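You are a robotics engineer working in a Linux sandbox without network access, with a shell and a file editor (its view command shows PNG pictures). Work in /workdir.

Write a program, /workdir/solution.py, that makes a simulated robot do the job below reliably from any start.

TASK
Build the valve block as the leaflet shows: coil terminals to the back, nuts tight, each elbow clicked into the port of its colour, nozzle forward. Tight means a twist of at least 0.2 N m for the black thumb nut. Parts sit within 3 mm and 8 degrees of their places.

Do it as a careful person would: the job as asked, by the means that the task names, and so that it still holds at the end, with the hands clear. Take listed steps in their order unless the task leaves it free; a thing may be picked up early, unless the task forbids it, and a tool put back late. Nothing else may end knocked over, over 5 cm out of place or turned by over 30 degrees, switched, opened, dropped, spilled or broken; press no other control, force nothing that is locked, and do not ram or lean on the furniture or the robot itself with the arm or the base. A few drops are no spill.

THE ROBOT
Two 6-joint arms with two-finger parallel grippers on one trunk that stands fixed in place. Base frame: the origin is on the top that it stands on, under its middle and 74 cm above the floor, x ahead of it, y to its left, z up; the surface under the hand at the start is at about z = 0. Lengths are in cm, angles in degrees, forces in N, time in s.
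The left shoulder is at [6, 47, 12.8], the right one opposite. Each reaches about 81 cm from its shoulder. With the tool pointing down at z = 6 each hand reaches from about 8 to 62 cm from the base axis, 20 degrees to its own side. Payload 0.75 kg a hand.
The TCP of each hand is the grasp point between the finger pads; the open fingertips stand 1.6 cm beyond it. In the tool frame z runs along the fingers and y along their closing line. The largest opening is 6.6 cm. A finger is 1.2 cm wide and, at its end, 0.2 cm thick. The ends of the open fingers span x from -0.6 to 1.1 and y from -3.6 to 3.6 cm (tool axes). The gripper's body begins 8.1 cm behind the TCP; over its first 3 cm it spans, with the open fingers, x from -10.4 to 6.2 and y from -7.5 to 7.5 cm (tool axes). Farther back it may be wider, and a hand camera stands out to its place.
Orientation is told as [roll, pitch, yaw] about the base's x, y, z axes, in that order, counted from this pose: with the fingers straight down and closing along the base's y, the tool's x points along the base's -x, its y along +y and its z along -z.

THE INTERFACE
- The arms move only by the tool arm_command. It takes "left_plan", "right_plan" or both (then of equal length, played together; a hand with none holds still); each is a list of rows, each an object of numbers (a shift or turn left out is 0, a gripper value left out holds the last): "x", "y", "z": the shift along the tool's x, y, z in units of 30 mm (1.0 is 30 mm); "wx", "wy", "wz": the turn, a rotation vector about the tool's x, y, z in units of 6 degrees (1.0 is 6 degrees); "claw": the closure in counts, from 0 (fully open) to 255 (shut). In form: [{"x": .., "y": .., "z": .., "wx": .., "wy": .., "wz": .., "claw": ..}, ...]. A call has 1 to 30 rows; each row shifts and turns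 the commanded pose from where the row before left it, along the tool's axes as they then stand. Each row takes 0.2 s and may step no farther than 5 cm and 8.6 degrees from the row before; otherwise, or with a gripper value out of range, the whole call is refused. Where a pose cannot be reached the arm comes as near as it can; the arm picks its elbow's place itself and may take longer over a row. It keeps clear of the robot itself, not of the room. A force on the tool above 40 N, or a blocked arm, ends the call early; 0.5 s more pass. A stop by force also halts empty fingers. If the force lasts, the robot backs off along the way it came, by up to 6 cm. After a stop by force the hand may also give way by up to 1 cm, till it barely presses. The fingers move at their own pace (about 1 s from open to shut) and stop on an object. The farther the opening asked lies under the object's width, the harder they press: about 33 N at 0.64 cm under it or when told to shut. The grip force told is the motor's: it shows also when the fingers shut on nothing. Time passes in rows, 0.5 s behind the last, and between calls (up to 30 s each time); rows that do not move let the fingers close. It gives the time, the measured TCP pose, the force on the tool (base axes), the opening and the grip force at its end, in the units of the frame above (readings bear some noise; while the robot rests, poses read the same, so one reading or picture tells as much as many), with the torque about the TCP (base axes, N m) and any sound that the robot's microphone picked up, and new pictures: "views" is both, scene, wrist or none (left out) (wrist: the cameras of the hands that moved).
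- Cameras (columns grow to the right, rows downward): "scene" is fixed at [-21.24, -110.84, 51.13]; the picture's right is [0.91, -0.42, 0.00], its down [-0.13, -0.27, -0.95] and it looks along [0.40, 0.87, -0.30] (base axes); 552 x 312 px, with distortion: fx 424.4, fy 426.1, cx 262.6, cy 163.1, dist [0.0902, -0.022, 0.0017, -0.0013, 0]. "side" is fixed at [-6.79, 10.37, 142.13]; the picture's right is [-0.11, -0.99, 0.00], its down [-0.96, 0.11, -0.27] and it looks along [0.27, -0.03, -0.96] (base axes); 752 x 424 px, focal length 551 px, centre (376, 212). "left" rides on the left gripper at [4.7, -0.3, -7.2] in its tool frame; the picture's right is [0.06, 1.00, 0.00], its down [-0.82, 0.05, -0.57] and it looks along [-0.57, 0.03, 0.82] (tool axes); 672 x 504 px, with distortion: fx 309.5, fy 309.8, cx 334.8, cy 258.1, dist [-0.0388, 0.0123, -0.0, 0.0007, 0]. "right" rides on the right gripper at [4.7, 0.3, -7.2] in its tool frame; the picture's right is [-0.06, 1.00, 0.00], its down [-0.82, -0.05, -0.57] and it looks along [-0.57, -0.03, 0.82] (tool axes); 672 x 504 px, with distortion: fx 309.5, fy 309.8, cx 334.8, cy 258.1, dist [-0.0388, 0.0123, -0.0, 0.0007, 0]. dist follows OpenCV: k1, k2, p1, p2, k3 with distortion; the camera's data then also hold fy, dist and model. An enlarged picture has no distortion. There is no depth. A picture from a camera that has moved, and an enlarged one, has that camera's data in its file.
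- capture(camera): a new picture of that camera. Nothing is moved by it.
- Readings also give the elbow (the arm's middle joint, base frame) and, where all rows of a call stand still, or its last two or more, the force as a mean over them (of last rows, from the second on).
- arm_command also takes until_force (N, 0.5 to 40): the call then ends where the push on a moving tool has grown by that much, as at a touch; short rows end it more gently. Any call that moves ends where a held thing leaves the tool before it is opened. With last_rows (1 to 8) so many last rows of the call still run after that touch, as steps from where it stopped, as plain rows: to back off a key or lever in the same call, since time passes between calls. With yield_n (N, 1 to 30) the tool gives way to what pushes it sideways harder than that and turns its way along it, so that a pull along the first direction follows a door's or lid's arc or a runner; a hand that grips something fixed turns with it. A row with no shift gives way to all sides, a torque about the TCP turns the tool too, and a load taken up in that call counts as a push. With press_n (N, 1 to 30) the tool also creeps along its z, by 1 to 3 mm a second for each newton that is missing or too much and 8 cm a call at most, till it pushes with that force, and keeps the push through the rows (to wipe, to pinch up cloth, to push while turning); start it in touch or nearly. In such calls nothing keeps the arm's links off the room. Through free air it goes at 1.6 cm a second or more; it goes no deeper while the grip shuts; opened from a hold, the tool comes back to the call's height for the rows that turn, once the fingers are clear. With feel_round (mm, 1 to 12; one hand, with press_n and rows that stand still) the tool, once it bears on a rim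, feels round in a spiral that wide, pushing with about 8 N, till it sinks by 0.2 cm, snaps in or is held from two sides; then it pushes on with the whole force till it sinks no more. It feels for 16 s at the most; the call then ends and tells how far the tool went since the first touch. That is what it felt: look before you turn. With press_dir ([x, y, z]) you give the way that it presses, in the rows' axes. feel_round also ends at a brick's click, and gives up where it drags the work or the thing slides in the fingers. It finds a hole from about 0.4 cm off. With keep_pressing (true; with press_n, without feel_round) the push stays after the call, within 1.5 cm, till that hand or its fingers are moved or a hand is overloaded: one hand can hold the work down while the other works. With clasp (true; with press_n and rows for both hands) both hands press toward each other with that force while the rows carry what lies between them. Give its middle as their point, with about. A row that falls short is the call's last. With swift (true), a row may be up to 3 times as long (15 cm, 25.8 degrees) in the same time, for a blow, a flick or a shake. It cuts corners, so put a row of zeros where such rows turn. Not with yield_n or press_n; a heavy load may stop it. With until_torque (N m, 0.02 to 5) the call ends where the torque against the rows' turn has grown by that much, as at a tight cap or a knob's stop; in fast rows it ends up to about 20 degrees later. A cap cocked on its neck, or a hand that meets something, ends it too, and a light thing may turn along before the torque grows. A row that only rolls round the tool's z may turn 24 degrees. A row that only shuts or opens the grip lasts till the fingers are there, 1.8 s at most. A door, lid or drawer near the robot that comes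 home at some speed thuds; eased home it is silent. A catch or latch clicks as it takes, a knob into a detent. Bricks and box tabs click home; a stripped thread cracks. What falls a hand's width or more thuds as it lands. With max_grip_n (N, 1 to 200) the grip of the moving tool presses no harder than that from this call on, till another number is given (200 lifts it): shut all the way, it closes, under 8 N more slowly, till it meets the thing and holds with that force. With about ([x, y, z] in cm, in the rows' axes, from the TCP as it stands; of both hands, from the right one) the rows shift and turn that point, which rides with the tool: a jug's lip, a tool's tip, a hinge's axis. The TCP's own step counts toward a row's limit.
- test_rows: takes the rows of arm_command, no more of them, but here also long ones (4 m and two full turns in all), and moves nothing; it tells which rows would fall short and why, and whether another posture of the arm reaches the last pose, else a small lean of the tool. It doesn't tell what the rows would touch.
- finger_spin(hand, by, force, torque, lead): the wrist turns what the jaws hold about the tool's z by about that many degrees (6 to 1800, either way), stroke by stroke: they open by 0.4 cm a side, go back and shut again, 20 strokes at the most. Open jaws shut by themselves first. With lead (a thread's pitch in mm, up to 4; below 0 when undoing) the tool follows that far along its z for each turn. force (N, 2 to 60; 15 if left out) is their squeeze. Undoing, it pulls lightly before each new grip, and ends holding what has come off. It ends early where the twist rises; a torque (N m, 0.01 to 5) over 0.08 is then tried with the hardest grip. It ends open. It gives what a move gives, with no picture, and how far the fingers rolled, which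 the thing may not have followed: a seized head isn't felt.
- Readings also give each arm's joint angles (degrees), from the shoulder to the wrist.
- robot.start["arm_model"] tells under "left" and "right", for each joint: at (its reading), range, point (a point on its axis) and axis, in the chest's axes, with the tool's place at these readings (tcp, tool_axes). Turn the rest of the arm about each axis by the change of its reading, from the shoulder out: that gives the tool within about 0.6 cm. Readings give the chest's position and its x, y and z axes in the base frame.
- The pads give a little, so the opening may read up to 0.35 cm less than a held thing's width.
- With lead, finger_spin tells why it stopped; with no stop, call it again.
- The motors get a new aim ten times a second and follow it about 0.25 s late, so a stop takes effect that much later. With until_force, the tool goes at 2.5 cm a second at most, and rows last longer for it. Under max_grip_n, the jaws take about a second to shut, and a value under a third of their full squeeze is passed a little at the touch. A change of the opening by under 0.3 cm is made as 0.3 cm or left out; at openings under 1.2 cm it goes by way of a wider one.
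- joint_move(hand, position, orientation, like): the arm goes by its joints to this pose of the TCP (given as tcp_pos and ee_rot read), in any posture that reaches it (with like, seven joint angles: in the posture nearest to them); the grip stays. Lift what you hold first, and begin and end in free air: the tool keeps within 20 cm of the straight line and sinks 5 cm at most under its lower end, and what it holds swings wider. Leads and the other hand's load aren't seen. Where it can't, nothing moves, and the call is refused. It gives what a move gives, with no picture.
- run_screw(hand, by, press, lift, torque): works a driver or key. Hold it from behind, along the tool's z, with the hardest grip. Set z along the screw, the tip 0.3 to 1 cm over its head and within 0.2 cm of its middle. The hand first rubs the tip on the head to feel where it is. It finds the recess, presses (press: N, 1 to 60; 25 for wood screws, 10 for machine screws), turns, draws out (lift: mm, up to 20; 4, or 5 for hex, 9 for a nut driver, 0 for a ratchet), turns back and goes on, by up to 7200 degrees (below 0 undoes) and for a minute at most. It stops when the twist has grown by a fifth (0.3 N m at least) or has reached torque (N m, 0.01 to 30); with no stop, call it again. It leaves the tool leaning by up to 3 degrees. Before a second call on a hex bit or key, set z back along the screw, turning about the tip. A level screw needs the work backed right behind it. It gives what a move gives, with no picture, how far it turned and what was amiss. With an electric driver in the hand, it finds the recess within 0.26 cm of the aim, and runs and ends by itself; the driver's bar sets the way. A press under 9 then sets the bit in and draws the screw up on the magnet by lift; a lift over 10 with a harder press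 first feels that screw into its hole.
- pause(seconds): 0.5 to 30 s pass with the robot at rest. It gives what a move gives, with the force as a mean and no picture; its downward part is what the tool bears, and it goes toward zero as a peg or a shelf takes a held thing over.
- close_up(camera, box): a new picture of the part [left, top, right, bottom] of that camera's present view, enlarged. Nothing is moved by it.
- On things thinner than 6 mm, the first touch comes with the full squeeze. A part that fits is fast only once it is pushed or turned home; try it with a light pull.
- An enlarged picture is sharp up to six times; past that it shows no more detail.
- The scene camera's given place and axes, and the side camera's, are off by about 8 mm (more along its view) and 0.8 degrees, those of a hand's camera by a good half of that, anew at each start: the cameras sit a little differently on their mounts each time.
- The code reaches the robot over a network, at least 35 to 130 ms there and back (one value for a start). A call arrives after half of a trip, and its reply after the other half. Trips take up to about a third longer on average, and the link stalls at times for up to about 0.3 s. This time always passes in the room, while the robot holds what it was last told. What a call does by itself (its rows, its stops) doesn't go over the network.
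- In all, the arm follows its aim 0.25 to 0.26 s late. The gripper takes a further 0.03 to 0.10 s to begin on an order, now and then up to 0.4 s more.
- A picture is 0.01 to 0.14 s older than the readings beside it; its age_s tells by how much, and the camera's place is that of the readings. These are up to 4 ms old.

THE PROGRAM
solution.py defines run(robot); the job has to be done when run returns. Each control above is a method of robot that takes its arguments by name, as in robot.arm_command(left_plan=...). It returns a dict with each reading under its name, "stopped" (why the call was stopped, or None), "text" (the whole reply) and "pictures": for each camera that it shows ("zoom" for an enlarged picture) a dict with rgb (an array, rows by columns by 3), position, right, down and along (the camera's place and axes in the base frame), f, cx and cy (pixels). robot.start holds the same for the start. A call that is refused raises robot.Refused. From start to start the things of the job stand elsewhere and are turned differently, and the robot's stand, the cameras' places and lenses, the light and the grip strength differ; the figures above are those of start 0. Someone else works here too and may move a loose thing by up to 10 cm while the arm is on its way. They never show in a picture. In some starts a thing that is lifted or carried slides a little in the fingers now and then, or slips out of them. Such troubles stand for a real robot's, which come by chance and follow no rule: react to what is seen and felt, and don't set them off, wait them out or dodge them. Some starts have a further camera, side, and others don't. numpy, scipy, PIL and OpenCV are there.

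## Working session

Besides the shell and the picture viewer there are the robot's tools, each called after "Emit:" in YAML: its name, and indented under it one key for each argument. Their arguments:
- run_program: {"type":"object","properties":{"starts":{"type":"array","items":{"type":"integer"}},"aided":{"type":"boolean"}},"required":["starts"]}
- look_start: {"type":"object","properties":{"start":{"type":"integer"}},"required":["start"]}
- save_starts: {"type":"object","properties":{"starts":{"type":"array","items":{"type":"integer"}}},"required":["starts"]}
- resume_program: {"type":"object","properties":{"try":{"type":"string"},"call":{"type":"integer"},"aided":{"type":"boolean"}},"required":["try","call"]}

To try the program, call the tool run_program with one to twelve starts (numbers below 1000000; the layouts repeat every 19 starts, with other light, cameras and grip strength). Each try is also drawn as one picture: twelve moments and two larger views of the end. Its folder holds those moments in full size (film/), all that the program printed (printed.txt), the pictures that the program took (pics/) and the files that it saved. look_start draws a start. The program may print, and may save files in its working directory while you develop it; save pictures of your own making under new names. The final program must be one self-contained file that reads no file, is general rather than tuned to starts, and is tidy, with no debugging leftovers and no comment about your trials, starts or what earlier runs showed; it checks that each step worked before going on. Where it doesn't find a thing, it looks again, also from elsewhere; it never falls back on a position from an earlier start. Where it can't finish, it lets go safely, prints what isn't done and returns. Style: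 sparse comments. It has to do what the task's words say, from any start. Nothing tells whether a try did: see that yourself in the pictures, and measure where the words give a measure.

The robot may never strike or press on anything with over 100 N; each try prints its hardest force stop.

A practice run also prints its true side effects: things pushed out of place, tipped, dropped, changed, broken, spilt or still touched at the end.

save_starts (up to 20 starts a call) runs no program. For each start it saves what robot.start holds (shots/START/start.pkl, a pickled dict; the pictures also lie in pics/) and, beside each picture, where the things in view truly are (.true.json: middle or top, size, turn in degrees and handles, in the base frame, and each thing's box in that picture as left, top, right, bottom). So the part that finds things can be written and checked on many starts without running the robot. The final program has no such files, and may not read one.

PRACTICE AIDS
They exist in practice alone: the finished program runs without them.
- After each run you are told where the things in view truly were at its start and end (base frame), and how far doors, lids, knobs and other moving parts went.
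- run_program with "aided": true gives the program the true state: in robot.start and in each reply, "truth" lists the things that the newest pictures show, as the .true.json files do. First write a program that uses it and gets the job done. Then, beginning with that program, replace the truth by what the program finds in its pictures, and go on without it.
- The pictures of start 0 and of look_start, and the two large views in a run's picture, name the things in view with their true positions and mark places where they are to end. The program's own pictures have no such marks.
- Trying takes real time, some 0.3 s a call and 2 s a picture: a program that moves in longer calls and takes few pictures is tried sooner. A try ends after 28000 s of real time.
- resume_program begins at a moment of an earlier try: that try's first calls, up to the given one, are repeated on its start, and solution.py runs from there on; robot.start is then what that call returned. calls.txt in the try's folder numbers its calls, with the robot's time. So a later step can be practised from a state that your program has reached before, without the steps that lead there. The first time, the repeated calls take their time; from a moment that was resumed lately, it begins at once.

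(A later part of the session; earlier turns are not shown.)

```bash
cd /workdir/dev; ls -la; wc -l *.py; cat mk.sh; cat a_geo.py b_shape.py b2_things.py
```

```text
total 97128
drwxr-xr-x 2 agent agent     4096 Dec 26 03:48 .
drwxr-xr-x 7 agent agent     4096 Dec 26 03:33 ..
-rw-r--r-- 1 agent agent     4001 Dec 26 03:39 a_geo.py
-rw-r--r-- 1 agent agent     7582 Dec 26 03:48 b2_things.py
-rw-r--r-- 1 agent agent     3540 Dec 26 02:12 b_shape.py
-rw-r--r-- 1 agent agent 49959680 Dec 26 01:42 ba1.pkl
-rw-r--r-- 1 agent agent     2768 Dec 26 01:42 ba1.py
-rw-r--r-- 1 agent agent 48938543 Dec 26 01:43 ba2.pkl
-rw-r--r-- 1 agent agent     3440 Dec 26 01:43 ba2.py
-rw-r--r-- 1 agent agent     2050 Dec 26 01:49 ba3.py
-rw-r--r-- 1 agent agent     4207 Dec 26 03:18 c2_find.py
-rw-r--r-- 1 agent agent     9364 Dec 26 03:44 c_view.py
-rw-r--r-- 1 agent agent    16904 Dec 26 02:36 cal.pkl
-rw-r--r-- 1 agent agent     1209 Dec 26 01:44 cal1.py
-rw-r--r-- 1 agent agent     2204 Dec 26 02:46 d2_ground.py
-rw-r--r-- 1 agent agent    12092 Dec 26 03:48 d_arm.py
-rw-r--r-- 1 agent agent      925 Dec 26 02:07 dbg.py
-rw-r--r-- 1 agent agent     3111 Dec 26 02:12 dims.py
-rw-r--r-- 1 agent agent     2308 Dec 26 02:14 dims2.py
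-rw-r--r-- 1 agent agent      937 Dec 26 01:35 e1.py
-rw-r--r-- 1 agent agent     1017 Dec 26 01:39 e2.py
-rw-r--r-- 1 agent agent     2280 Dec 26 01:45 e3.py
-rw-r--r-- 1 agent agent     2707 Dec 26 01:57 e4.py
-rw-r--r-- 1 agent agent     4091 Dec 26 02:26 e_data.py
-rw-r--r-- 1 agent agent     1232 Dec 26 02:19 e_probe.py
-rw-r--r-- 1 agent agent     7837 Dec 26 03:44 f_bench.py
-rw-r--r-- 1 agent agent   116555 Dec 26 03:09 found.pkl
-rw-r--r-- 1 agent agent     5113 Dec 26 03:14 g_plan.py
-rw-r--r-- 1 agent agent    13458 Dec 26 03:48 h_job.py
-rw-r--r-- 1 agent agent     3070 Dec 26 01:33 kin.py
-rwxr-xr-x 1 agent agent      316 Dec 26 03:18 mk.sh
-rw-r--r-- 1 agent agent     2423 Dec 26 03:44 off.py
-rw-r--r-- 1 agent agent       58 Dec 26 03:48 opt.json
-rw-r--r-- 1 agent agent   161288 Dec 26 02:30 sight.pkl
-rw-r--r-- 1 agent agent     3667 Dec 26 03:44 spy.py
-rw-r--r-- 1 agent agent      677 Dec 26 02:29 t1.py
-rw-r--r-- 1 agent agent      552 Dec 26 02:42 t10.py
-rw-r--r-- 1 agent agent      846 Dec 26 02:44 t11.py
-rw-r--r-- 1 agent agent     1442 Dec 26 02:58 t12.py
-rw-r--r-- 1 agent agent      589 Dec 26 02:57 t13.py
-rw-r--r-- 1 agent agent      728 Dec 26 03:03 t14.py
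-rw-r--r-- 1 agent agent     1389 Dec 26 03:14 t15.py
-rw-r--r-- 1 agent agent      655 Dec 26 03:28 t16.py
-rw-r--r-- 1 agent agent      409 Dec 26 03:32 t17.py
-rw-r--r-- 1 agent agent      332 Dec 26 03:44 t18.py
-rw-r--r-- 1 agent agent     1071 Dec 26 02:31 t2.py
-rw-r--r-- 1 agent agent      979 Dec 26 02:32 t3.py
-rw-r--r-- 1 agent agent     1133 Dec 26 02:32 t4.py
-rw-r--r-- 1 agent agent      755 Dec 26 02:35 t5.py
-rw-r--r-- 1 agent agent      572 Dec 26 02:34 t6.py
-rw-r--r-- 1 agent agent      938 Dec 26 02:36 t7.py
-rw-r--r-- 1 agent agent      536 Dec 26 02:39 t8.py
-rw-r--r-- 1 agent agent     1635 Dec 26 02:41 t9.py
-rw-r--r-- 1 agent agent     2513 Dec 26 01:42 vis0.py
-rw-r--r-- 1 agent agent     1476 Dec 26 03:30 x1.py
-rw-r--r-- 1 agent agent      803 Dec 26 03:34 x2.py
   135 a_geo.py
   131 b2_things.py
    82 b_shape.py
    50 ba1.py
    57 ba2.py
    32 ba3.py
    75 c2_find.py
   176 c_view.py
    20 cal1.py
    45 d2_ground.py
   227 d_arm.py
    16 dbg.py
    42 dims.py
    30 dims2.py
    15 e1.py
    19 e2.py
    41 e3.py
    51 e4.py
    79 e_data.py
    22 e_probe.py
   142 f_bench.py
    92 g_plan.py
   275 h_job.py
    64 kin.py
    43 off.py
    66 spy.py
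    13 t1.py
    14 t10.py
    13 t11.py
    17 t12.py
    10 t13.py
    11 t14.py
    20 t15.py
     9 t16.py
     5 t17.py
     8 t18.py
    17 t2.py
    21 t3.py
    23 t4.py
    17 t5.py
    12 t6.py
    16 t7.py
     8 t8.py
    25 t9.py
    43 vis0.py
    27 x1.py
    18 x2.py
  2374 total
#!/bin/bash
# usage: mk.sh '{"steps":2,"resume":"/workdir/runs/X/cpN.pkl"}'
cd /workdir/dev; echo "${1:-{\}}" > opt.json; cat a_geo.py b_shape.py b2_things.py c_view.py c2_find.py d_arm.py d2_ground.py f_bench.py g_plan.py h_job.py $2 spy.py > ../solution.py; cd ..; python3 -c "import solution"; rm -rf __pycache__
"""Builds the air valve block with the two wrist cameras. Lengths are in cm, angles in degrees."""
import itertools

import cv2
import numpy as np
from scipy.optimize import least_squares
from scipy.spatial import ConvexHull
from scipy.spatial.transform import Rotation

DOWN = np.diag([-1.0, 1.0, -1.0])


class Trouble(Exception):
    pass


# ---------------------------------------------------------------- geometry

def turn(axis, deg):
    a = np.radians(np.asarray(deg, float))
    i, j = (axis + 1) % 3, (axis + 2) % 3
    R = np.zeros(a.shape + (3, 3))
    R[..., axis, axis] = 1
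    R[..., i, i] = R[..., j, j] = np.cos(a)
    R[..., j, i], R[..., i, j] = np.sin(a), -np.sin(a)
    return R


def rx(deg):
    return turn(0, deg)


def ry(deg):
    return turn(1, deg)


def rz(deg):
    return turn(2, deg)


def rot(vec):
    return cv2.Rodrigues(np.radians(np.asarray(vec, float)))[0]


def rotvec(R):
    return np.degrees(Rotation.from_matrix(R).as_rotvec())


def frame(p=(0, 0, 0), R=np.eye(3)):
    p = np.asarray(p, float)
    T = np.zeros(np.broadcast_shapes(p.shape[:-1], R.shape[:-2]) + (4, 4))
    T[..., :3, :3], T[..., :3, 3], T[..., 3, 3] = R, p, 1
    return T


def inv(T):
    R = np.swapaxes(T[..., :3, :3], -1, -2)
    return frame(-np.einsum('...ij,...j->...i', R, T[..., :3, 3]), R)


def at(T, P):
    return np.asarray(P, float) @ T[:3, :3].T + T[:3, 3]


def twist(d):
    return frame(d[:3], rot(d[3:6]))


def offset(A, B):
    D = inv(A) @ B
    return np.r_[D[:3, 3], rotvec(D[:3, :3])]


def drift(A, B, point):
    """How far a point that rides with the pose shifts in x and y, and how far the pose turns about the upright."""
    return np.r_[(at(B, point) - at(A, point))[:2], rotvec(B[:3, :3] @ A[:3, :3].T)[2]]


def raised(T, dz):
    return frame((0, 0, dz)) @ T


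def heading(v):
    return np.degrees(np.arctan2(v[..., 1], v[..., 0]))


def wrap(deg):
    return (deg + 180) % 360 - 180


def norm(v):
    return np.linalg.norm(v, axis=-1)


def tool(p, yaw=0.0, pitch=0.0, roll=0.0):
    return frame(p, rz(yaw) @ ry(pitch) @ rx(roll) @ DOWN)


def between(A, B, t):
    return frame(A[:3, 3] + t * (B[:3, 3] - A[:3, 3]), A[:3, :3] @ rot(t * offset(A, B)[3:]))


class Chain:
    """Waist, shoulder, elbow and a three-axis wrist."""

    def __init__(self, model, chest):
        pts = np.array(model['point']) + chest
        self.shoulder = pts[1]
        upper = pts[3] - pts[1]
        self.links = norm(upper), norm(pts[5] - pts[3]), norm(model['tcp'] + np.array(chest) - pts[5])
        self.crook = np.degrees(np.arctan2(norm(upper[:2]), upper[2])) - model['at'][1]
        self.limits = np.array(model['range'])[[0, 1, 3, 4, 5, 6]]

    def points(self, q):
        base = rz(q[..., 0])
        fore = base @ ry(q[..., 1] + q[..., 2])
        elbow = self.shoulder + self.links[0] * (base @ ry(q[..., 1] + self.crook))[..., 2]
        return elbow, elbow + self.links[1] * fore[..., 2], fore @ rz(q[..., 3]) @ ry(q[..., 4]) @ rz(q[..., 5])

    def fk(self, q):
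        _, wrist, R = self.points(np.asarray(q, float))
        return frame(wrist + self.links[2] * R[..., 2], R)

    def ik(self, T):
        """Joint angles, and by how much the wrist lies inside the arm's reach."""
        a, b, c = self.links
        w = T[..., :3, 3] - c * T[..., :3, 2] - self.shoulder
        d = np.minimum(norm(w), a + b - 1e-6)
        bend = np.degrees(np.arccos(np.clip((d * d - a * a - b * b) / (2 * a * b), -1, 1)))
        upper = np.degrees(np.arctan2(norm(w[..., :2]), w[..., 2])
                           - np.arccos(np.clip((d * d + a * a - b * b) / (2 * a * d), -1, 1)))
        W = np.swapaxes(rz(heading(w)) @ ry(upper + bend), -1, -2) @ T[..., :3, :3]
        wrist = np.degrees([np.arctan2(W[..., 1, 2], W[..., 0, 2]), np.arccos(np.clip(W[..., 2, 2], -1, 1)),
                            np.arctan2(W[..., 2, 1], -W[..., 2, 0])])
        return np.stack([heading(w), upper - self.crook, bend + self.crook, *wrist], -1), a + b - norm(w)


# ---------------------------------------------------------------- shapes

# How the logarithm of the colour changes on crossing an edge inward.
INK = {name: np.array(v) / max(norm(np.array(v, float)), 1) for name, v in dict(
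    any=(0, 0, 0), dark=(-1, -1, -1), light=(1, 1, 1), grey=(2, -1, 0), orange=(1, 0, -1),
    red=(2, -1, -1), yellow=(1, 1, -2), green=(-1, 2, -1), blue=(-1, -1, 2)).items()}


class Solid:
    """A convex body."""

    def __init__(self, points, ink='any'):
        hull = ConvexHull(points)
        self.points, self.ink = hull.points[hull.vertices], ink
        self.planes = np.unique(hull.equations.round(4), axis=0)

    def hides(self, eye, P, grow, far=1):
        gap = -(self.planes[:, :3] @ eye + self.planes[:, 3] - grow)
        rate = (P - eye) @ self.planes[:, :3].T
        t = gap / np.where(np.abs(rate) < 1e-9, 1e-9, rate)
        return np.where(rate < 0, t, 0).max(1) < np.where(rate >= 0, t, far).min(1).clip(max=far)

    def outline(self, eye):
        rays = self.points - eye
        ahead, across, _ = np.linalg.svd(rays.mean(0)[None])[2]
        flat = np.c_[rays @ across, rays @ np.cross(across, ahead)] / (rays @ ahead)[:, None]
        flat[:, 0] *= np.sign(ahead @ rays[0])
        return self.points[cv2.convexHull((flat * 500).astype(np.float32), returnPoints=False)[:, 0]]


def loop(centre, radius, n=32):
    return centre + np.reshape(radius, (-1, 1)) * rz(np.arange(n) * 360 / n)[..., 0]


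def oblong(x, y, z, cut=0.0):
    corners = [(x[1], y[1] - cut), (x[1] - cut, y[1]), (x[0] + cut, y[1]), (x[0], y[1] - cut),
               (x[0], y[0] + cut), (x[0] + cut, y[0]), (x[1] - cut, y[0]), (x[1], y[0] + cut)]
    return np.c_[corners, np.full(8, z)][::1 if cut else 2]


def lathe(profile, ink='any', T=np.eye(4)):
    return Solid(at(T, np.vstack([loop((0, 0, z), r, 24) for r, z in profile])), ink)


def box(x, y, z, ink='any', cut=0.0, bevel=0.0):
    inner = np.add(x, (bevel, -bevel)), np.add(y, (bevel, -bevel))
    return Solid(np.vstack([oblong(*inner, h, max(cut - bevel, 0)) for h in z]
                           + [oblong(x, y, h, cut) for h in (z[0] + bevel, z[1] - bevel)]), ink)


def along(polygon, step):
    """Points and directions along a closed polygon."""
    side = np.roll(polygon, -1, 0) - polygon
    length = norm(side)
    ends = np.cumsum(length)
    s = np.arange(step / 2, ends[-1], step)
    i = np.searchsorted(ends, s)
    direction = side[i] / length[i, None]
    return polygon[i] + (s - ends[i] + length[i])[:, None] * direction, direction


class Shape:
    """Convex solids, and marks: polygons that run anticlockwise round the normal of their face."""

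    def __init__(self, solids, marks=(), step=0.12):
        self.solids, self.marks, self.step = solids, marks, step

    def edges(self, eye):
        """Points of the outlines and marks that are seen from the eye, their directions and inks."""
        lines = [(solid.outline(eye), solid.ink, solid) for solid in self.solids]
        lines += [(P, ink, None) for P, ink in self.marks if np.cross(P[1] - P[0], P[2] - P[1]) @ (eye - P[0]) > 0]
        out = []
        for polygon, ink, own in lines:
            P, D = along(polygon, self.step)
            seen = np.ones(len(P), bool)
            for solid in self.solids:
                if solid is not own:
                    seen &= ~solid.hides(eye, P, -0.02, 9 if own and solid.ink == ink else 1)
            out.append(np.c_[P, D, np.tile(INK[ink], (len(P), 1))][seen])
        return np.hsplit(np.vstack(out), 3)


# ---------------------------------------------------------------- the things on the bench

TOP, PORT_X, TUBE_X, ROW, STUDS = 3.0, -2.45, 0.856, (6, 2, -2, -6), (9.6, -9.6)
COLOURS = 'red', 'yellow', 'green', 'blue'
TIP, WIDE = 1.6, 6.62  # the fingertips' place along the tool, and their widest opening
PAD = np.array([0.3, 0, TIP - 0.5])


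def block_shape(ports):
    solids = [lathe([(0.736, 0), (0.736, 2.64), (0.68, 2.7)], 'yellow', frame((TUBE_X, y, TOP))) for y in ROW]
    for y in STUDS:
        solids += [lathe(profile, 'any', frame((TUBE_X, y, 0)))
                   for profile in ([(0.7, TOP), (0.7, 5.8)], [(0.3, 5.8), (0.3, 8.3), (0.22, 8.4)])]
    marks = [(loop((PORT_X, y, TOP), r), ink) for y, colour in zip(ROW, ports)
             for r, ink in ((1.041, colour), (0.565, 'any'))]
    return Shape(solids, marks, 0.2)


BLOCK_BULK = [box((-5.1, 4), (-13.8, 13.8), (0, 1)), box((-4.8, 3.8), (-12.3, 12.3), (0, 1.9)),
              box((-3.9, 3.2), (-11.7, 11.7), (0, TOP)), box((3, 5.4), (-0.7, 0.7), (0, 2.3))]
RACK_BULK = [box((-1.55, 1.55), (-8.25, 8.25), (0, 1.8)), box((-1.5, 1.5), (-9.9, 9.9), (0, 0.9))]
TENT = [box((z / 2.8 - 0.9, 18.9 - z / 2.8), (-21.2, 21.2), (0, z + 1.5)) for z in np.arange(0, 26, 1.5)]
MAST = [lathe([(r, 0), (r, z)], T=frame((x, 0, 0)))
        for x, r, z in ((0, 4.9, 7.5), (0, 3.3, 12), (-0.7, 2.2, 18), (-3.2, 2.2, 27), (-7.5, 3.5, 60))]
FEET = [lathe([(r, 0), (r, z)]) for r, z in ((11.5, 2), (8, 10), (5.5, 25))] + [box((-21, -5), (-7, 7), (0, 7))]
HOLES = np.array([(0, y, 1.8) for y in (6.6, 2.2, -2.2, -6.6)])


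class Kind:
    """What a part looks like, how it can lie and where it can be pinched."""

    def __init__(self, name, count, shape, patches, pinches=(), rests=((rz(0), 0),), folds=1, step=15, pad=PAD[0], white=None):
        self.name, self.count, self.shape, self.patches, self.white = name, count, shape, patches, white
        self.points = np.vstack([P for P, _ in patches] + [solid.points for solid in shape.solids])
        self.middle = (self.points.min(0) + self.points.max(0)) / 2
        self.radius = norm(self.points - self.middle).max()
        self.spread = np.ptp(patches[-1][0], axis=0).max() / 4
        self.rests = [(self.resting(R), odd) for R, odd in rests]
        self.height = at(self.rests[0][0], self.points)[:, 2].max()
        self.twins, self.turns = frame(R=rz(np.arange(folds) * 360 / folds)), range(0, 360 // folds, step)
        grasps = [(frame(centre, R @ ry(tilt) @ rz(flip)) @ frame((-pad, 0, -PAD[2])), width, cost)
                  for centre, R, width, cost in pinches for tilt in range(0, 360, 10) for flip in (0, 180)]
        self.grasps, self.widths, self.costs = (np.array([grasp[i] for grasp in grasps]) for i in range(3))

    def resting(self, R):
        T = frame(R=R) @ frame(-self.middle)
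        return raised(T, -at(T, self.points)[:, 2].min())

    def whiteness(self, view, pose):
        return 0 if self.white is None else view.read(view.rgb, at(pose, self.white)).min(1).mean() / 255


def plunger_kind():
    body = lathe([(0.51, 0.3), (0.51, 2.62), (0.435, 2.7)])
    tip, top = lathe([(0.36, 0), (0.36, 0.2)], 'dark'), loop((0, 0, 2.7), 0.435)
    return Kind('plunger', 4, Shape([body, tip], [(top, 'grey')], 0.05), [(body.points, ''), (top, 'light')],
                [((0, 0, 2.1), rz(0), 1.02, 0)], folds=24)


def coil_kind():
    flanges = [box((-1.4, 1.4), (-1.4, 1.4), z, 'dark', 0.14, 0.05) for z in ((0, 0.2), (2.6, 2.8))]
    body = box((-1.28, 1.28), (-1.28, 1.28), (0.2, 2.6), 'orange', 0.22)
    terminal = box((1.3, 1.9), (-0.8, 0.8), (1.7, 2.7), 'light')
    marks = [(P * (1, s, s) + (0, 0, 1.4), ink) for s in (1, -1)
             for P, ink in ((loop((0, 0, 1.4), 0.795), 'dark'), (oblong((-1.35, 1.35), (-1.35, 1.35), 1.4, 0.1), 'light'))]
    patches = [(body.points, 'orange red wood dark'), (terminal.points, 'light wood yellow')]
    patches += [(flange.points, 'dark orange red') for flange in flanges]
    return Kind('coil', 4, Shape(flanges + [body, terminal], marks), patches,
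                [((0, 0, 2.3), rz(0), 2.8, 0), ((0.25, 0, 2.2), rz(90), 3.3, 4)],
                white=oblong((1.55, 1.75), (-0.5, 0.5), 2.7, 0.05))


def bar_kind():
    body = box((-1.1, 1.1), (-10.8, 10.8), (0, 0.9), 'any', 0.25, 0.04)
    top = oblong((-1.06, 1.06), (-10.76, 10.76), 0.9, 0.25)
    marks = [(loop((0, y, 0.9), 0.355 if y in STUDS else 0.5), 'dark') for y in STUDS + ROW]
    return Kind('bar', 1, Shape([body], marks + [(top, 'grey')], 0.15), [(body.points, ''), (top, 'light dark')],
                [((0, y, 0.65), rz(90), 2.2, abs(y) / 3) for y in (0, 3, -3, 6, -6)], folds=2, step=3)


def nut_kind():
    rim = loop((0, 0, 1.5), 1.385 - 0.13 * np.abs(np.sin(np.arange(96) * np.pi / 12)) ** 1.4, 96)
    knob, hub = Solid(np.vstack([rim, rim - (0, 0, 1.03)]), 'dark'), loop((0, 0, 0), 0.7)
    return Kind('nut', 2, Shape([knob], [(rim, 'grey'), (loop((0, 0, 1.5), 0.355), 'dark')], 0.08),
                [(np.vstack([knob.points, hub]), ''), (rim, 'dark')], [((0, 0, 1.1), rz(22.5), 2.6, 0)], folds=8, pad=0)


def elbow_kind(colour):
    nozzle = frame((0, 0, 1.1), ry(-90))
    solids = [box((-0.8, 0.8), (-0.8, 0.8), (0, 1.9), colour, 0.25, 0.25), lathe([(0.29, -1.4), (0.4, -1.25), (0.4, 0.1)], colour)]
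    solids += [lathe(profile, colour, nozzle) for profile in (
        [(0.32, 0.7), (0.32, 1.4)], [(0.41, 1.3), (0.32, 1.8)], [(0.41, 1.8), (0.275, 2.4)])]
    return Kind(colour + ' elbow', 1, Shape(solids, step=0.08), [(solid.points, colour) for solid in solids[::-1]],
                [((0, 0, 1), rz(0), 1.6, 0), ((-0.8, 0, 1.1), rz(90), 3.2, 0.5), ((0, 0, 0.25), rx(90), 3.3, 1)],
                [(rx(90), 0), (rx(-90), 0), (ry(90), 0.08), (rx(180), 0.12)])


def rack_shape(pitch, bore, top):
    holes = [(loop((0, k * pitch, top), bore), 'dark') for k in (-1.5, -0.5, 0.5, 1.5)]
    return Shape([], holes + [(oblong((-1.52, 1.52), (-1.5 * pitch - 1.68, 1.5 * pitch + 1.68), top), 'any')])


PLUNGER, COIL, BAR, NUT = plunger_kind(), coil_kind(), bar_kind(), nut_kind()
ELBOW_RACK, PLUNGER_RACK = rack_shape(4.4, 0.43, 1.8), rack_shape(4.2, 0.56, 1.4)
RACK = Kind('rack', 2, ELBOW_RACK, [(RACK_BULK[0].points, ''), (ELBOW_RACK.marks[-1][0], 'wood')], folds=2, step=5)
ELBOWS = {colour: elbow_kind(colour) for colour in COLOURS}


def fingers(opening):
    return [Solid(np.vstack([oblong((-0.2, 0.82), (0, 0.16), TIP), oblong((-1.83, 1.74), (0.445, 2.2), -3.05)])
                  * (1, s, 1) + (0, s * opening / 2, 0), 'dark') for s in (1, -1)]


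def finger_roots(opening):
    return [Solid(np.vstack([oblong((-1.9, 1.8), (0.4, 2.3), -3), oblong((-2.6, 2.6), (0.5, 5.5), -4.2),
                             oblong((-2.6, 3.4), (0.5, 5.5), -7)]) * (1, s, 1) + (0, s * opening / 2, 0))
            for s in (1, -1)]


def hand_points(opening):
    """Points on the fingers, and on the rest of the hand."""
    half = opening / 2
    tips = [(x, s * (half + y), TIP - d) for s in (1, -1) for d in (0, 0.5, 1, 1.7, 2.6, 3.6, 4.6)
            for x in np.linspace(-0.22 - 0.35 * d, 0.8 + 0.2 * d, 3) for y in (0.1 * d, 0.16 + 0.42 * d)]
    body = [(x, s * (half + y), -5) for s in (1, -1) for x in (-2.4, 0.4, 3.3) for y in (0.5, 2.2, 4)]
    body += [(x, y, -8.1) for x in (-2.2, 2.2) for y in np.linspace(-7.5, 7.5, 9)]
    body += [(x, y, z) for y in (-2.4, -0.8, 0.8, 2.4) for x, z in (
        (4, -7.3), (5.5, -7.3), (6.3, -8.4), (-5, -10), (-8, -9.8), (-10.6, -9.4), (-11.4, -12.3))]
    return np.array(tips), np.vstack([body] + [loop((0, 0, z), 4.5, 10) for z in (-13, -18, -23)])
```

```bash
cd /workdir/dev; cat c_view.py c2_find.py
```

```text
# ---------------------------------------------------------------- pictures

# Colours as logarithms of red and of blue over green, once the mat's has been brought to its own.
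PALETTE = [('mat', -0.57, -0.25), ('mat', -0.76, -0.29), ('mat', -0.38, -0.16), ('dark', 0, 0), ('dark', -0.08, 0.05),
           ('wood', 0.14, -0.3), ('red', 0.55, -0.05), ('red', 1, -0.1), ('orange', 0.6, -0.75), ('orange', 0.95, -0.7),
           ('yellow', 0.2, -1.35), ('yellow', 0.1, -0.9), ('green', -0.85, -0.48), ('green', -0.58, -0.48),
           ('blue', -0.5, 0.45)]
LABELS = 'unseen', 'mat', 'dark', 'light', 'wood', 'orange', *COLOURS


def colour_table():
    grid = np.stack(np.meshgrid(*[np.arange(-2, 2, 0.025)] * 2, indexing='ij'), -1)
    nearest = np.argmin([norm(grid - entry[1:]) for entry in PALETTE], 0)
    return np.array([LABELS.index(entry[0]) for entry in PALETTE], np.uint8)[nearest]


COLOUR_TABLE = colour_table()
EXACT = cv2.INTER_NEAREST | cv2.WARP_INVERSE_MAP


def among(labels, names):
    return np.isin(np.arange(len(LABELS)), [LABELS.index(name) for name in names.split()])[labels]


class View:
    """An undistorted picture, with the camera's pose and the solids that stand in its way."""

    def __init__(self, picture):
        rgb, self.f, self.centre = picture['rgb'], picture['f'], np.array([picture['cx'], picture['cy']])
        if 'dist' in picture:
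            lens = [np.array([[self.f, 0, picture['cx']], [0, fy, picture['cy']], [0, 0, 1]])
                    for fy in (picture['fy'], self.f)]
            rgb = cv2.undistort(rgb, lens[0], np.array(picture['dist']), None, lens[1])
        self.rgb = cv2.GaussianBlur(rgb.astype(np.float32), (0, 0), 0.7)
        self.size, self.raw = np.array(rgb.shape[1::-1]), rgb
        self.pose = camera_pose(picture)
        self.screens = []
        logs = np.log(self.rgb + 6)
        self.chroma = logs[..., ::2] - logs[..., 1:2]

    @property
    def eye(self):
        return self.pose[:3, 3]

    def pixels(self, P):
        P = at(inv(self.pose), P)
        return P[..., :2] / np.maximum(P[..., 2:], 1e-3) * self.f + self.centre

    def on_plane(self, uv, z):
        uv = (np.asarray(uv, float) - self.centre) / self.f
        ray = np.concatenate([uv, np.ones_like(uv[..., :1])], -1) @ self.pose[:3, :3].T
        return self.eye + ray * ((z - self.eye[2]) / np.minimum(ray[..., 2:], -1e-3))

    def read(self, image, P):
        u, v = np.moveaxis(np.clip(self.pixels(P) + 0.5, 0, self.size - 1).astype(int), -1, 0)
        return image[v, u]

    def shows(self, P, border=3):
        uv = self.pixels(P)
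        seen = ((uv > border) & (uv < self.size - 1 - border)).all(-1)
        for T, solid in self.screens:
            seen[seen] = ~solid.hides(at(inv(T), self.eye), at(inv(T), P[seen]), 0.03)
        return seen

    def label(self, screens=()):
        """Names the colour of each pixel; hidden ones and those seen at a glancing angle stay unseen."""
        chroma, green = self.chroma[::4, ::4], self.rgb[::4, ::4, 1]
        mat = (chroma[..., 0] < -0.3) & (np.abs(chroma[..., 1] + 0.24) < 0.2) & (green > 40)
        cast, light = (np.median(chroma[mat], 0) - PALETTE[0][1:], np.median(green[mat])) if mat.any() else (0, 130)
        i = np.clip((self.chroma - cast + 2) * 40 + 0.5, 0, 159).astype(int)
        self.labels = COLOUR_TABLE[i[..., 0], i[..., 1]]
        self.labels[among(self.labels, 'dark') & (self.rgb[..., 1] > 0.9 * light)] = LABELS.index('light')
        u, v = np.meshgrid(*[(np.arange(n, dtype=np.float32) - c) / self.f for n, c in zip(self.size, self.centre)])
        up = self.pose[2]
        self.labels[(u * up[0] + v * up[1] + up[2] > -0.4 * np.sqrt(u * u + v * v + 1)) | ~self.rgb.any(2)] = 0
        self.labels[self.silhouette(self.screens + list(screens))] = 0

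    def silhouette(self, solids):
        mask = np.zeros(self.labels.shape, np.uint8)
        for T, solid in solids:
            P = at(inv(self.pose) @ T, solid.points)
            front, back = P[P[:, 2] > 0.5], P[P[:, 2] <= 0.5, None]
            if len(front):
                cuts = front + (back - front) * (front[:, 2:] - 0.5) / (front - back)[..., 2:]
                P = np.vstack([front, cuts.reshape(-1, 3)])
                cv2.fillConvexPoly(mask, cv2.convexHull(np.int32(P[:, :2] / P[:, 2:] * self.f + self.centre)), 1)
        return cv2.dilate(mask, np.ones((5, 5))) > 0

    def homography(self, corner, cell):
        """From a level grid, with x down the rows and y along them, to the picture."""
        lens = np.array([[self.f, 0, self.centre[0]], [0, self.f, self.centre[1]], [0, 0, 1]])
        return lens @ inv(self.pose)[:3] @ np.array([[0, cell, corner[0]], [cell, 0, corner[1]], [0, 0, corner[2]], [0, 0, 1]])

    def flat(self, corner, cell, size):
        return cv2.warpPerspective(self.labels, self.homography(corner, cell), size[::-1], flags=EXACT)

    def find_edges(self, P, D, ink, reach):
        """For points on an edge: the best step in colour across it, within so many pixels."""
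        uv = self.pixels(P)
        t = self.pixels(P + 0.01 * D) - uv
        t /= norm(t)[:, None] + 1e-12
        n = t[:, ::-1] * (-1, 1)
        s = np.arange(-int(reach) - 2, int(reach) + 2.1, 0.5)
        line = (uv[:, None] + s[:, None] * n[:, None]).astype(np.float32)
        colour = sum(cv2.remap(self.rgb, line + np.float32(k * t[:, None]), None, cv2.INTER_LINEAR,
                               borderMode=cv2.BORDER_REPLICATE) for k in (-1, 0, 1)) / 3
        step, s = norm(colour[:, 3:-1] - colour[:, 1:-3]), s[3:-3]
        change = np.log((colour[:, :-6] + 15) / (colour[:, 6:] + 15))
        match = np.where(ink.any(1)[:, None], np.einsum('nsc,nc->ns', change, ink), norm(change))
        match *= (step[:, 1:-1] >= step[:, :-2]) & (step[:, 1:-1] >= step[:, 2:])
        i, k = np.argmax(match.clip(max=0.6) * np.exp(-(s / reach) ** 2), 1), np.arange(len(P))
        a, b, c = step[k, i], step[k, i + 1], step[k, i + 2]
        shift = s[i] + 0.25 * np.clip((a - c) / (a - 2 * b + c - 1e-9), -1, 1)
        return uv + shift[:, None] * n, n, np.clip((match[k, i] - 0.03) / 0.12, 0, 1)


def camera_pose(picture):
    axes = np.c_[picture['right'], picture['down'], picture['along']]
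    return frame(picture['position'], Rotation.from_matrix(axes).as_matrix())


class Fit:
    """A shape's pose drawn onto the edges in pictures. It may move about the pivot by about `spread`."""

    def __init__(self, views, shape, pose, spread, reach, pivot=None):
        pivot = frame(pose[:3, 3]) if pivot is None else pivot
        local, prior, d = inv(pivot) @ pose, np.diag(1 / np.square(spread)), np.zeros(6)
        self.pose, self.score, self.count, self.info = pose, 0.0, 0, np.zeros((6, 6))
        for share in (1, 1, 0.7, 0.5, 0.3, 0.2, 0.1, 0):
            matches = []
            for view in views:
                P, D, ink = shape.edges(at(inv(self.pose), view.eye))
                seen = view.shows(at(self.pose, P))
                if seen.sum() > 5:
                    P, D = P[seen], D[seen] @ self.pose[:3, :3].T
                    scale = view.f / norm(at(self.pose, P.mean(0)) - view.eye)
                    span = max(2.0, 0.04 * scale, share * reach * scale)
                    blur = max(0.8, 0.022 * scale)
                    matches.append((view, P, span, *view.find_edges(at(self.pose, P), D, ink[seen], span)))
            if not matches:
                return
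            for _ in range(3):
                J, error, weight, span = np.hsplit(np.vstack([self.rows(pivot, d, *m) for m in matches]), (6, 7, 8))
                trust = weight / (1 + (error / (0.25 * span)) ** 2) * (2 / span) ** 0.5
                self.info = J.T @ (J * trust)
                d = d - np.linalg.solve(self.info + prior, (J.T @ (trust * error))[:, 0] + prior @ d)
                self.pose = pivot @ twist(d) @ local
        self.count, self.score, self.moved = len(error), np.mean(weight / (1 + (error / blur) ** 4)), d

    def rows(self, pivot, d, view, P, span, found, normal, weight):
        X = at(self.pose, P)
        uv = view.pixels(X)
        slope = np.c_[normal * view.f, -((uv - view.centre) * normal).sum(1)] / at(inv(view.pose), X)[:, 2:]
        slope = slope @ view.pose[:3, :3].T @ pivot[:3, :3]
        spin = np.radians(np.cross(at(inv(pivot), X) - d[:3], slope))
        return np.c_[slope, spin, ((uv - found) * normal).sum(1), weight, np.full(len(P), span)]


def weighting(info, floor):
    """The matrix that scales a pose's misfit by how sure the fit was; it is never surer than `floor`."""
    return np.linalg.cholesky(np.linalg.inv(np.linalg.inv(info + 1e-3 * np.eye(6)) + np.diag(np.square(floor)))).T


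def find_rings(view):
    """The colours and centres of what looks like the ring round a port."""
    vivid = (norm(view.chroma) > 0.3) & (view.rgb.max(2) > 50)
    _, _, stats, centres = cv2.connectedComponentsWithStats(vivid.astype(np.uint8))
    rings = []
    for p in view.on_plane(centres[stats[:, 4] > 40], TOP):
        band, rim = loop(p, 0.8), loop(p, 1.35)
        if view.shows(band).all() and view.read(vivid, band).mean() > 0.8 and view.read(vivid, rim).mean() < 0.2:
            hue = heading(np.median(view.read(view.chroma, band), 0))
            rings.append((COLOURS[np.argmin(np.abs(wrap(hue - np.array([-5, -80, -155, 125]))))], p))
    return rings


# ---------------------------------------------------------------- finding things

CORNER, CELL, SIZE = np.array([-15.0, -65.0]), 0.2, (475, 650)
GRID = CORNER + CELL * np.moveaxis(np.indices(SIZE), 0, -1)


def share(views, names, z):
    """For each cell of the bench: which share of the pictures shows these colours at this height."""
    flats = np.array([view.flat((*CORNER, z), CELL, SIZE) for view in views])
    return (among(flats, names).sum(0) / ((flats > 0).sum(0) + 0.2)).astype(np.float32)


def peaks(image, least, apart):
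    n = 2 * int(apart / CELL) + 1
    cells = np.argwhere((image >= cv2.dilate(image, np.ones((n, n)))) & (image > least))
    kept = []
    for cell in sorted(cells, key=lambda cell: -image[tuple(cell)]):
        if all(norm(cell - other) * CELL > apart for other in kept):
            kept.append(cell)
    return [CORNER + CELL * cell for cell in kept]


def find_tent(bare, block):
    """The middle of the leaflet's front edge: where the bare mat ends behind the block."""
    stencil = np.pad(np.full((40, 210), -1, np.float32), ((8, 0), (8, 8)), constant_values=2)
    options = []
    for yaw in np.arange(-21, 21.1, 1.5):
        T = block @ frame(R=rz(yaw)) @ frame((5, -50, 0))
        warp = np.c_[T[1::-1, 1::-1], (T[1::-1, 3] - CORNER[::-1]) / CELL]
        turned = cv2.warpAffine(bare.astype(np.float32), warp, (500, 130), flags=cv2.WARP_INVERSE_MAP, borderValue=0.5)
        _, score, _, (j, i) = cv2.minMaxLoc(cv2.matchTemplate(turned, stencil, cv2.TM_CCORR))
        options.append((score, T @ frame(((i + 8) * CELL, (j + 113) * CELL, 0))))
    return max(options, key=lambda option: option[0])[1]


def nearest(views, point, count=3):
    seeing = [view for view in views if view.shows(point[None])[0]]
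    return sorted(seeing, key=lambda view: norm(view.eye - point) ** 2 / view.eye[2])[:count]


def match(kind, spot, views, rests, roam):
    """The poses near a spot, best first, in which the part's colours fit the pictures."""
    centre, cell = np.r_[spot, at(rests[0][0], kind.points)[:, 2].max() - 0.4], np.clip(kind.radius / 18, 0.08, 0.22)
    half, slide = int((kind.radius + 0.7) / cell), int(roam / cell)
    paints = sorted({names for _, names in kind.patches})
    sheets = []
    for view in nearest(views, centre, None):
        labels = view.flat(centre - np.array([1, 1, 0]) * (half + slide) * cell, cell, (2 * (half + slide) + 1,) * 2)
        if labels[half + slide, half + slide] and len(sheets) < 3:
            layers = [among(labels, names) for names in paints + [kind.patches[-1][1]]]
            sheets.append((view.eye, np.float32(layers + [labels > 0])))
    found = []
    for (rest, odd), yaw in itertools.product(rests, kind.turns) if sheets else ():
        T = frame((*spot, 0), rz(yaw)) @ rest
        patches = [at(T, P) for P, _ in kind.patches]
        total = weight = 0
        for eye, layers in sheets:
            canvas = np.zeros((2 * half + 1,) * 2, np.uint8)
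            for i in np.argsort([-norm(P.mean(0) - eye) for P in patches]):
                P = eye + (patches[i] - eye) * (centre[2] - eye[2]) / (patches[i][:, 2:] - eye[2])
                rim = cv2.convexHull(np.int32(((P - centre)[:, 1::-1] / cell + half) * 16))
                cv2.fillConvexPoly(canvas, rim, paints.index(kind.patches[i][1]) + 1, shift=4)
            outside = cv2.distanceTransform(np.uint8(canvas == 0), cv2.DIST_L2, 3) * cell
            masks = [(canvas == i + 1) * bool(names) for i, names in enumerate(paints)]
            masks += [(outside > 0.15) & (outside < 0.8), np.any(masks, 0)]
            *hits, stray, seen = (cv2.matchTemplate(layer, np.float32(mask), cv2.TM_CCORR) for layer, mask in zip(layers, masks))
            part = seen / (masks[-1].sum() + 1)
            overlap = part * sum(hits) / (0.6 * seen + 0.4 * masks[-1].sum() + 2 * stray + 1)
            total += overlap + 2 * cv2.dilate(overlap, np.ones((5, 5)))
            weight += part + 2 * cv2.dilate(part, np.ones((5, 5)))
        _, score, _, (j, i) = cv2.minMaxLoc(total / (weight + 0.03))
        found.append((score - odd, frame(((i - slide) * cell, (j - slide) * cell, 0)) @ T))
    return sorted(found, key=lambda pair: -pair[0])
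```

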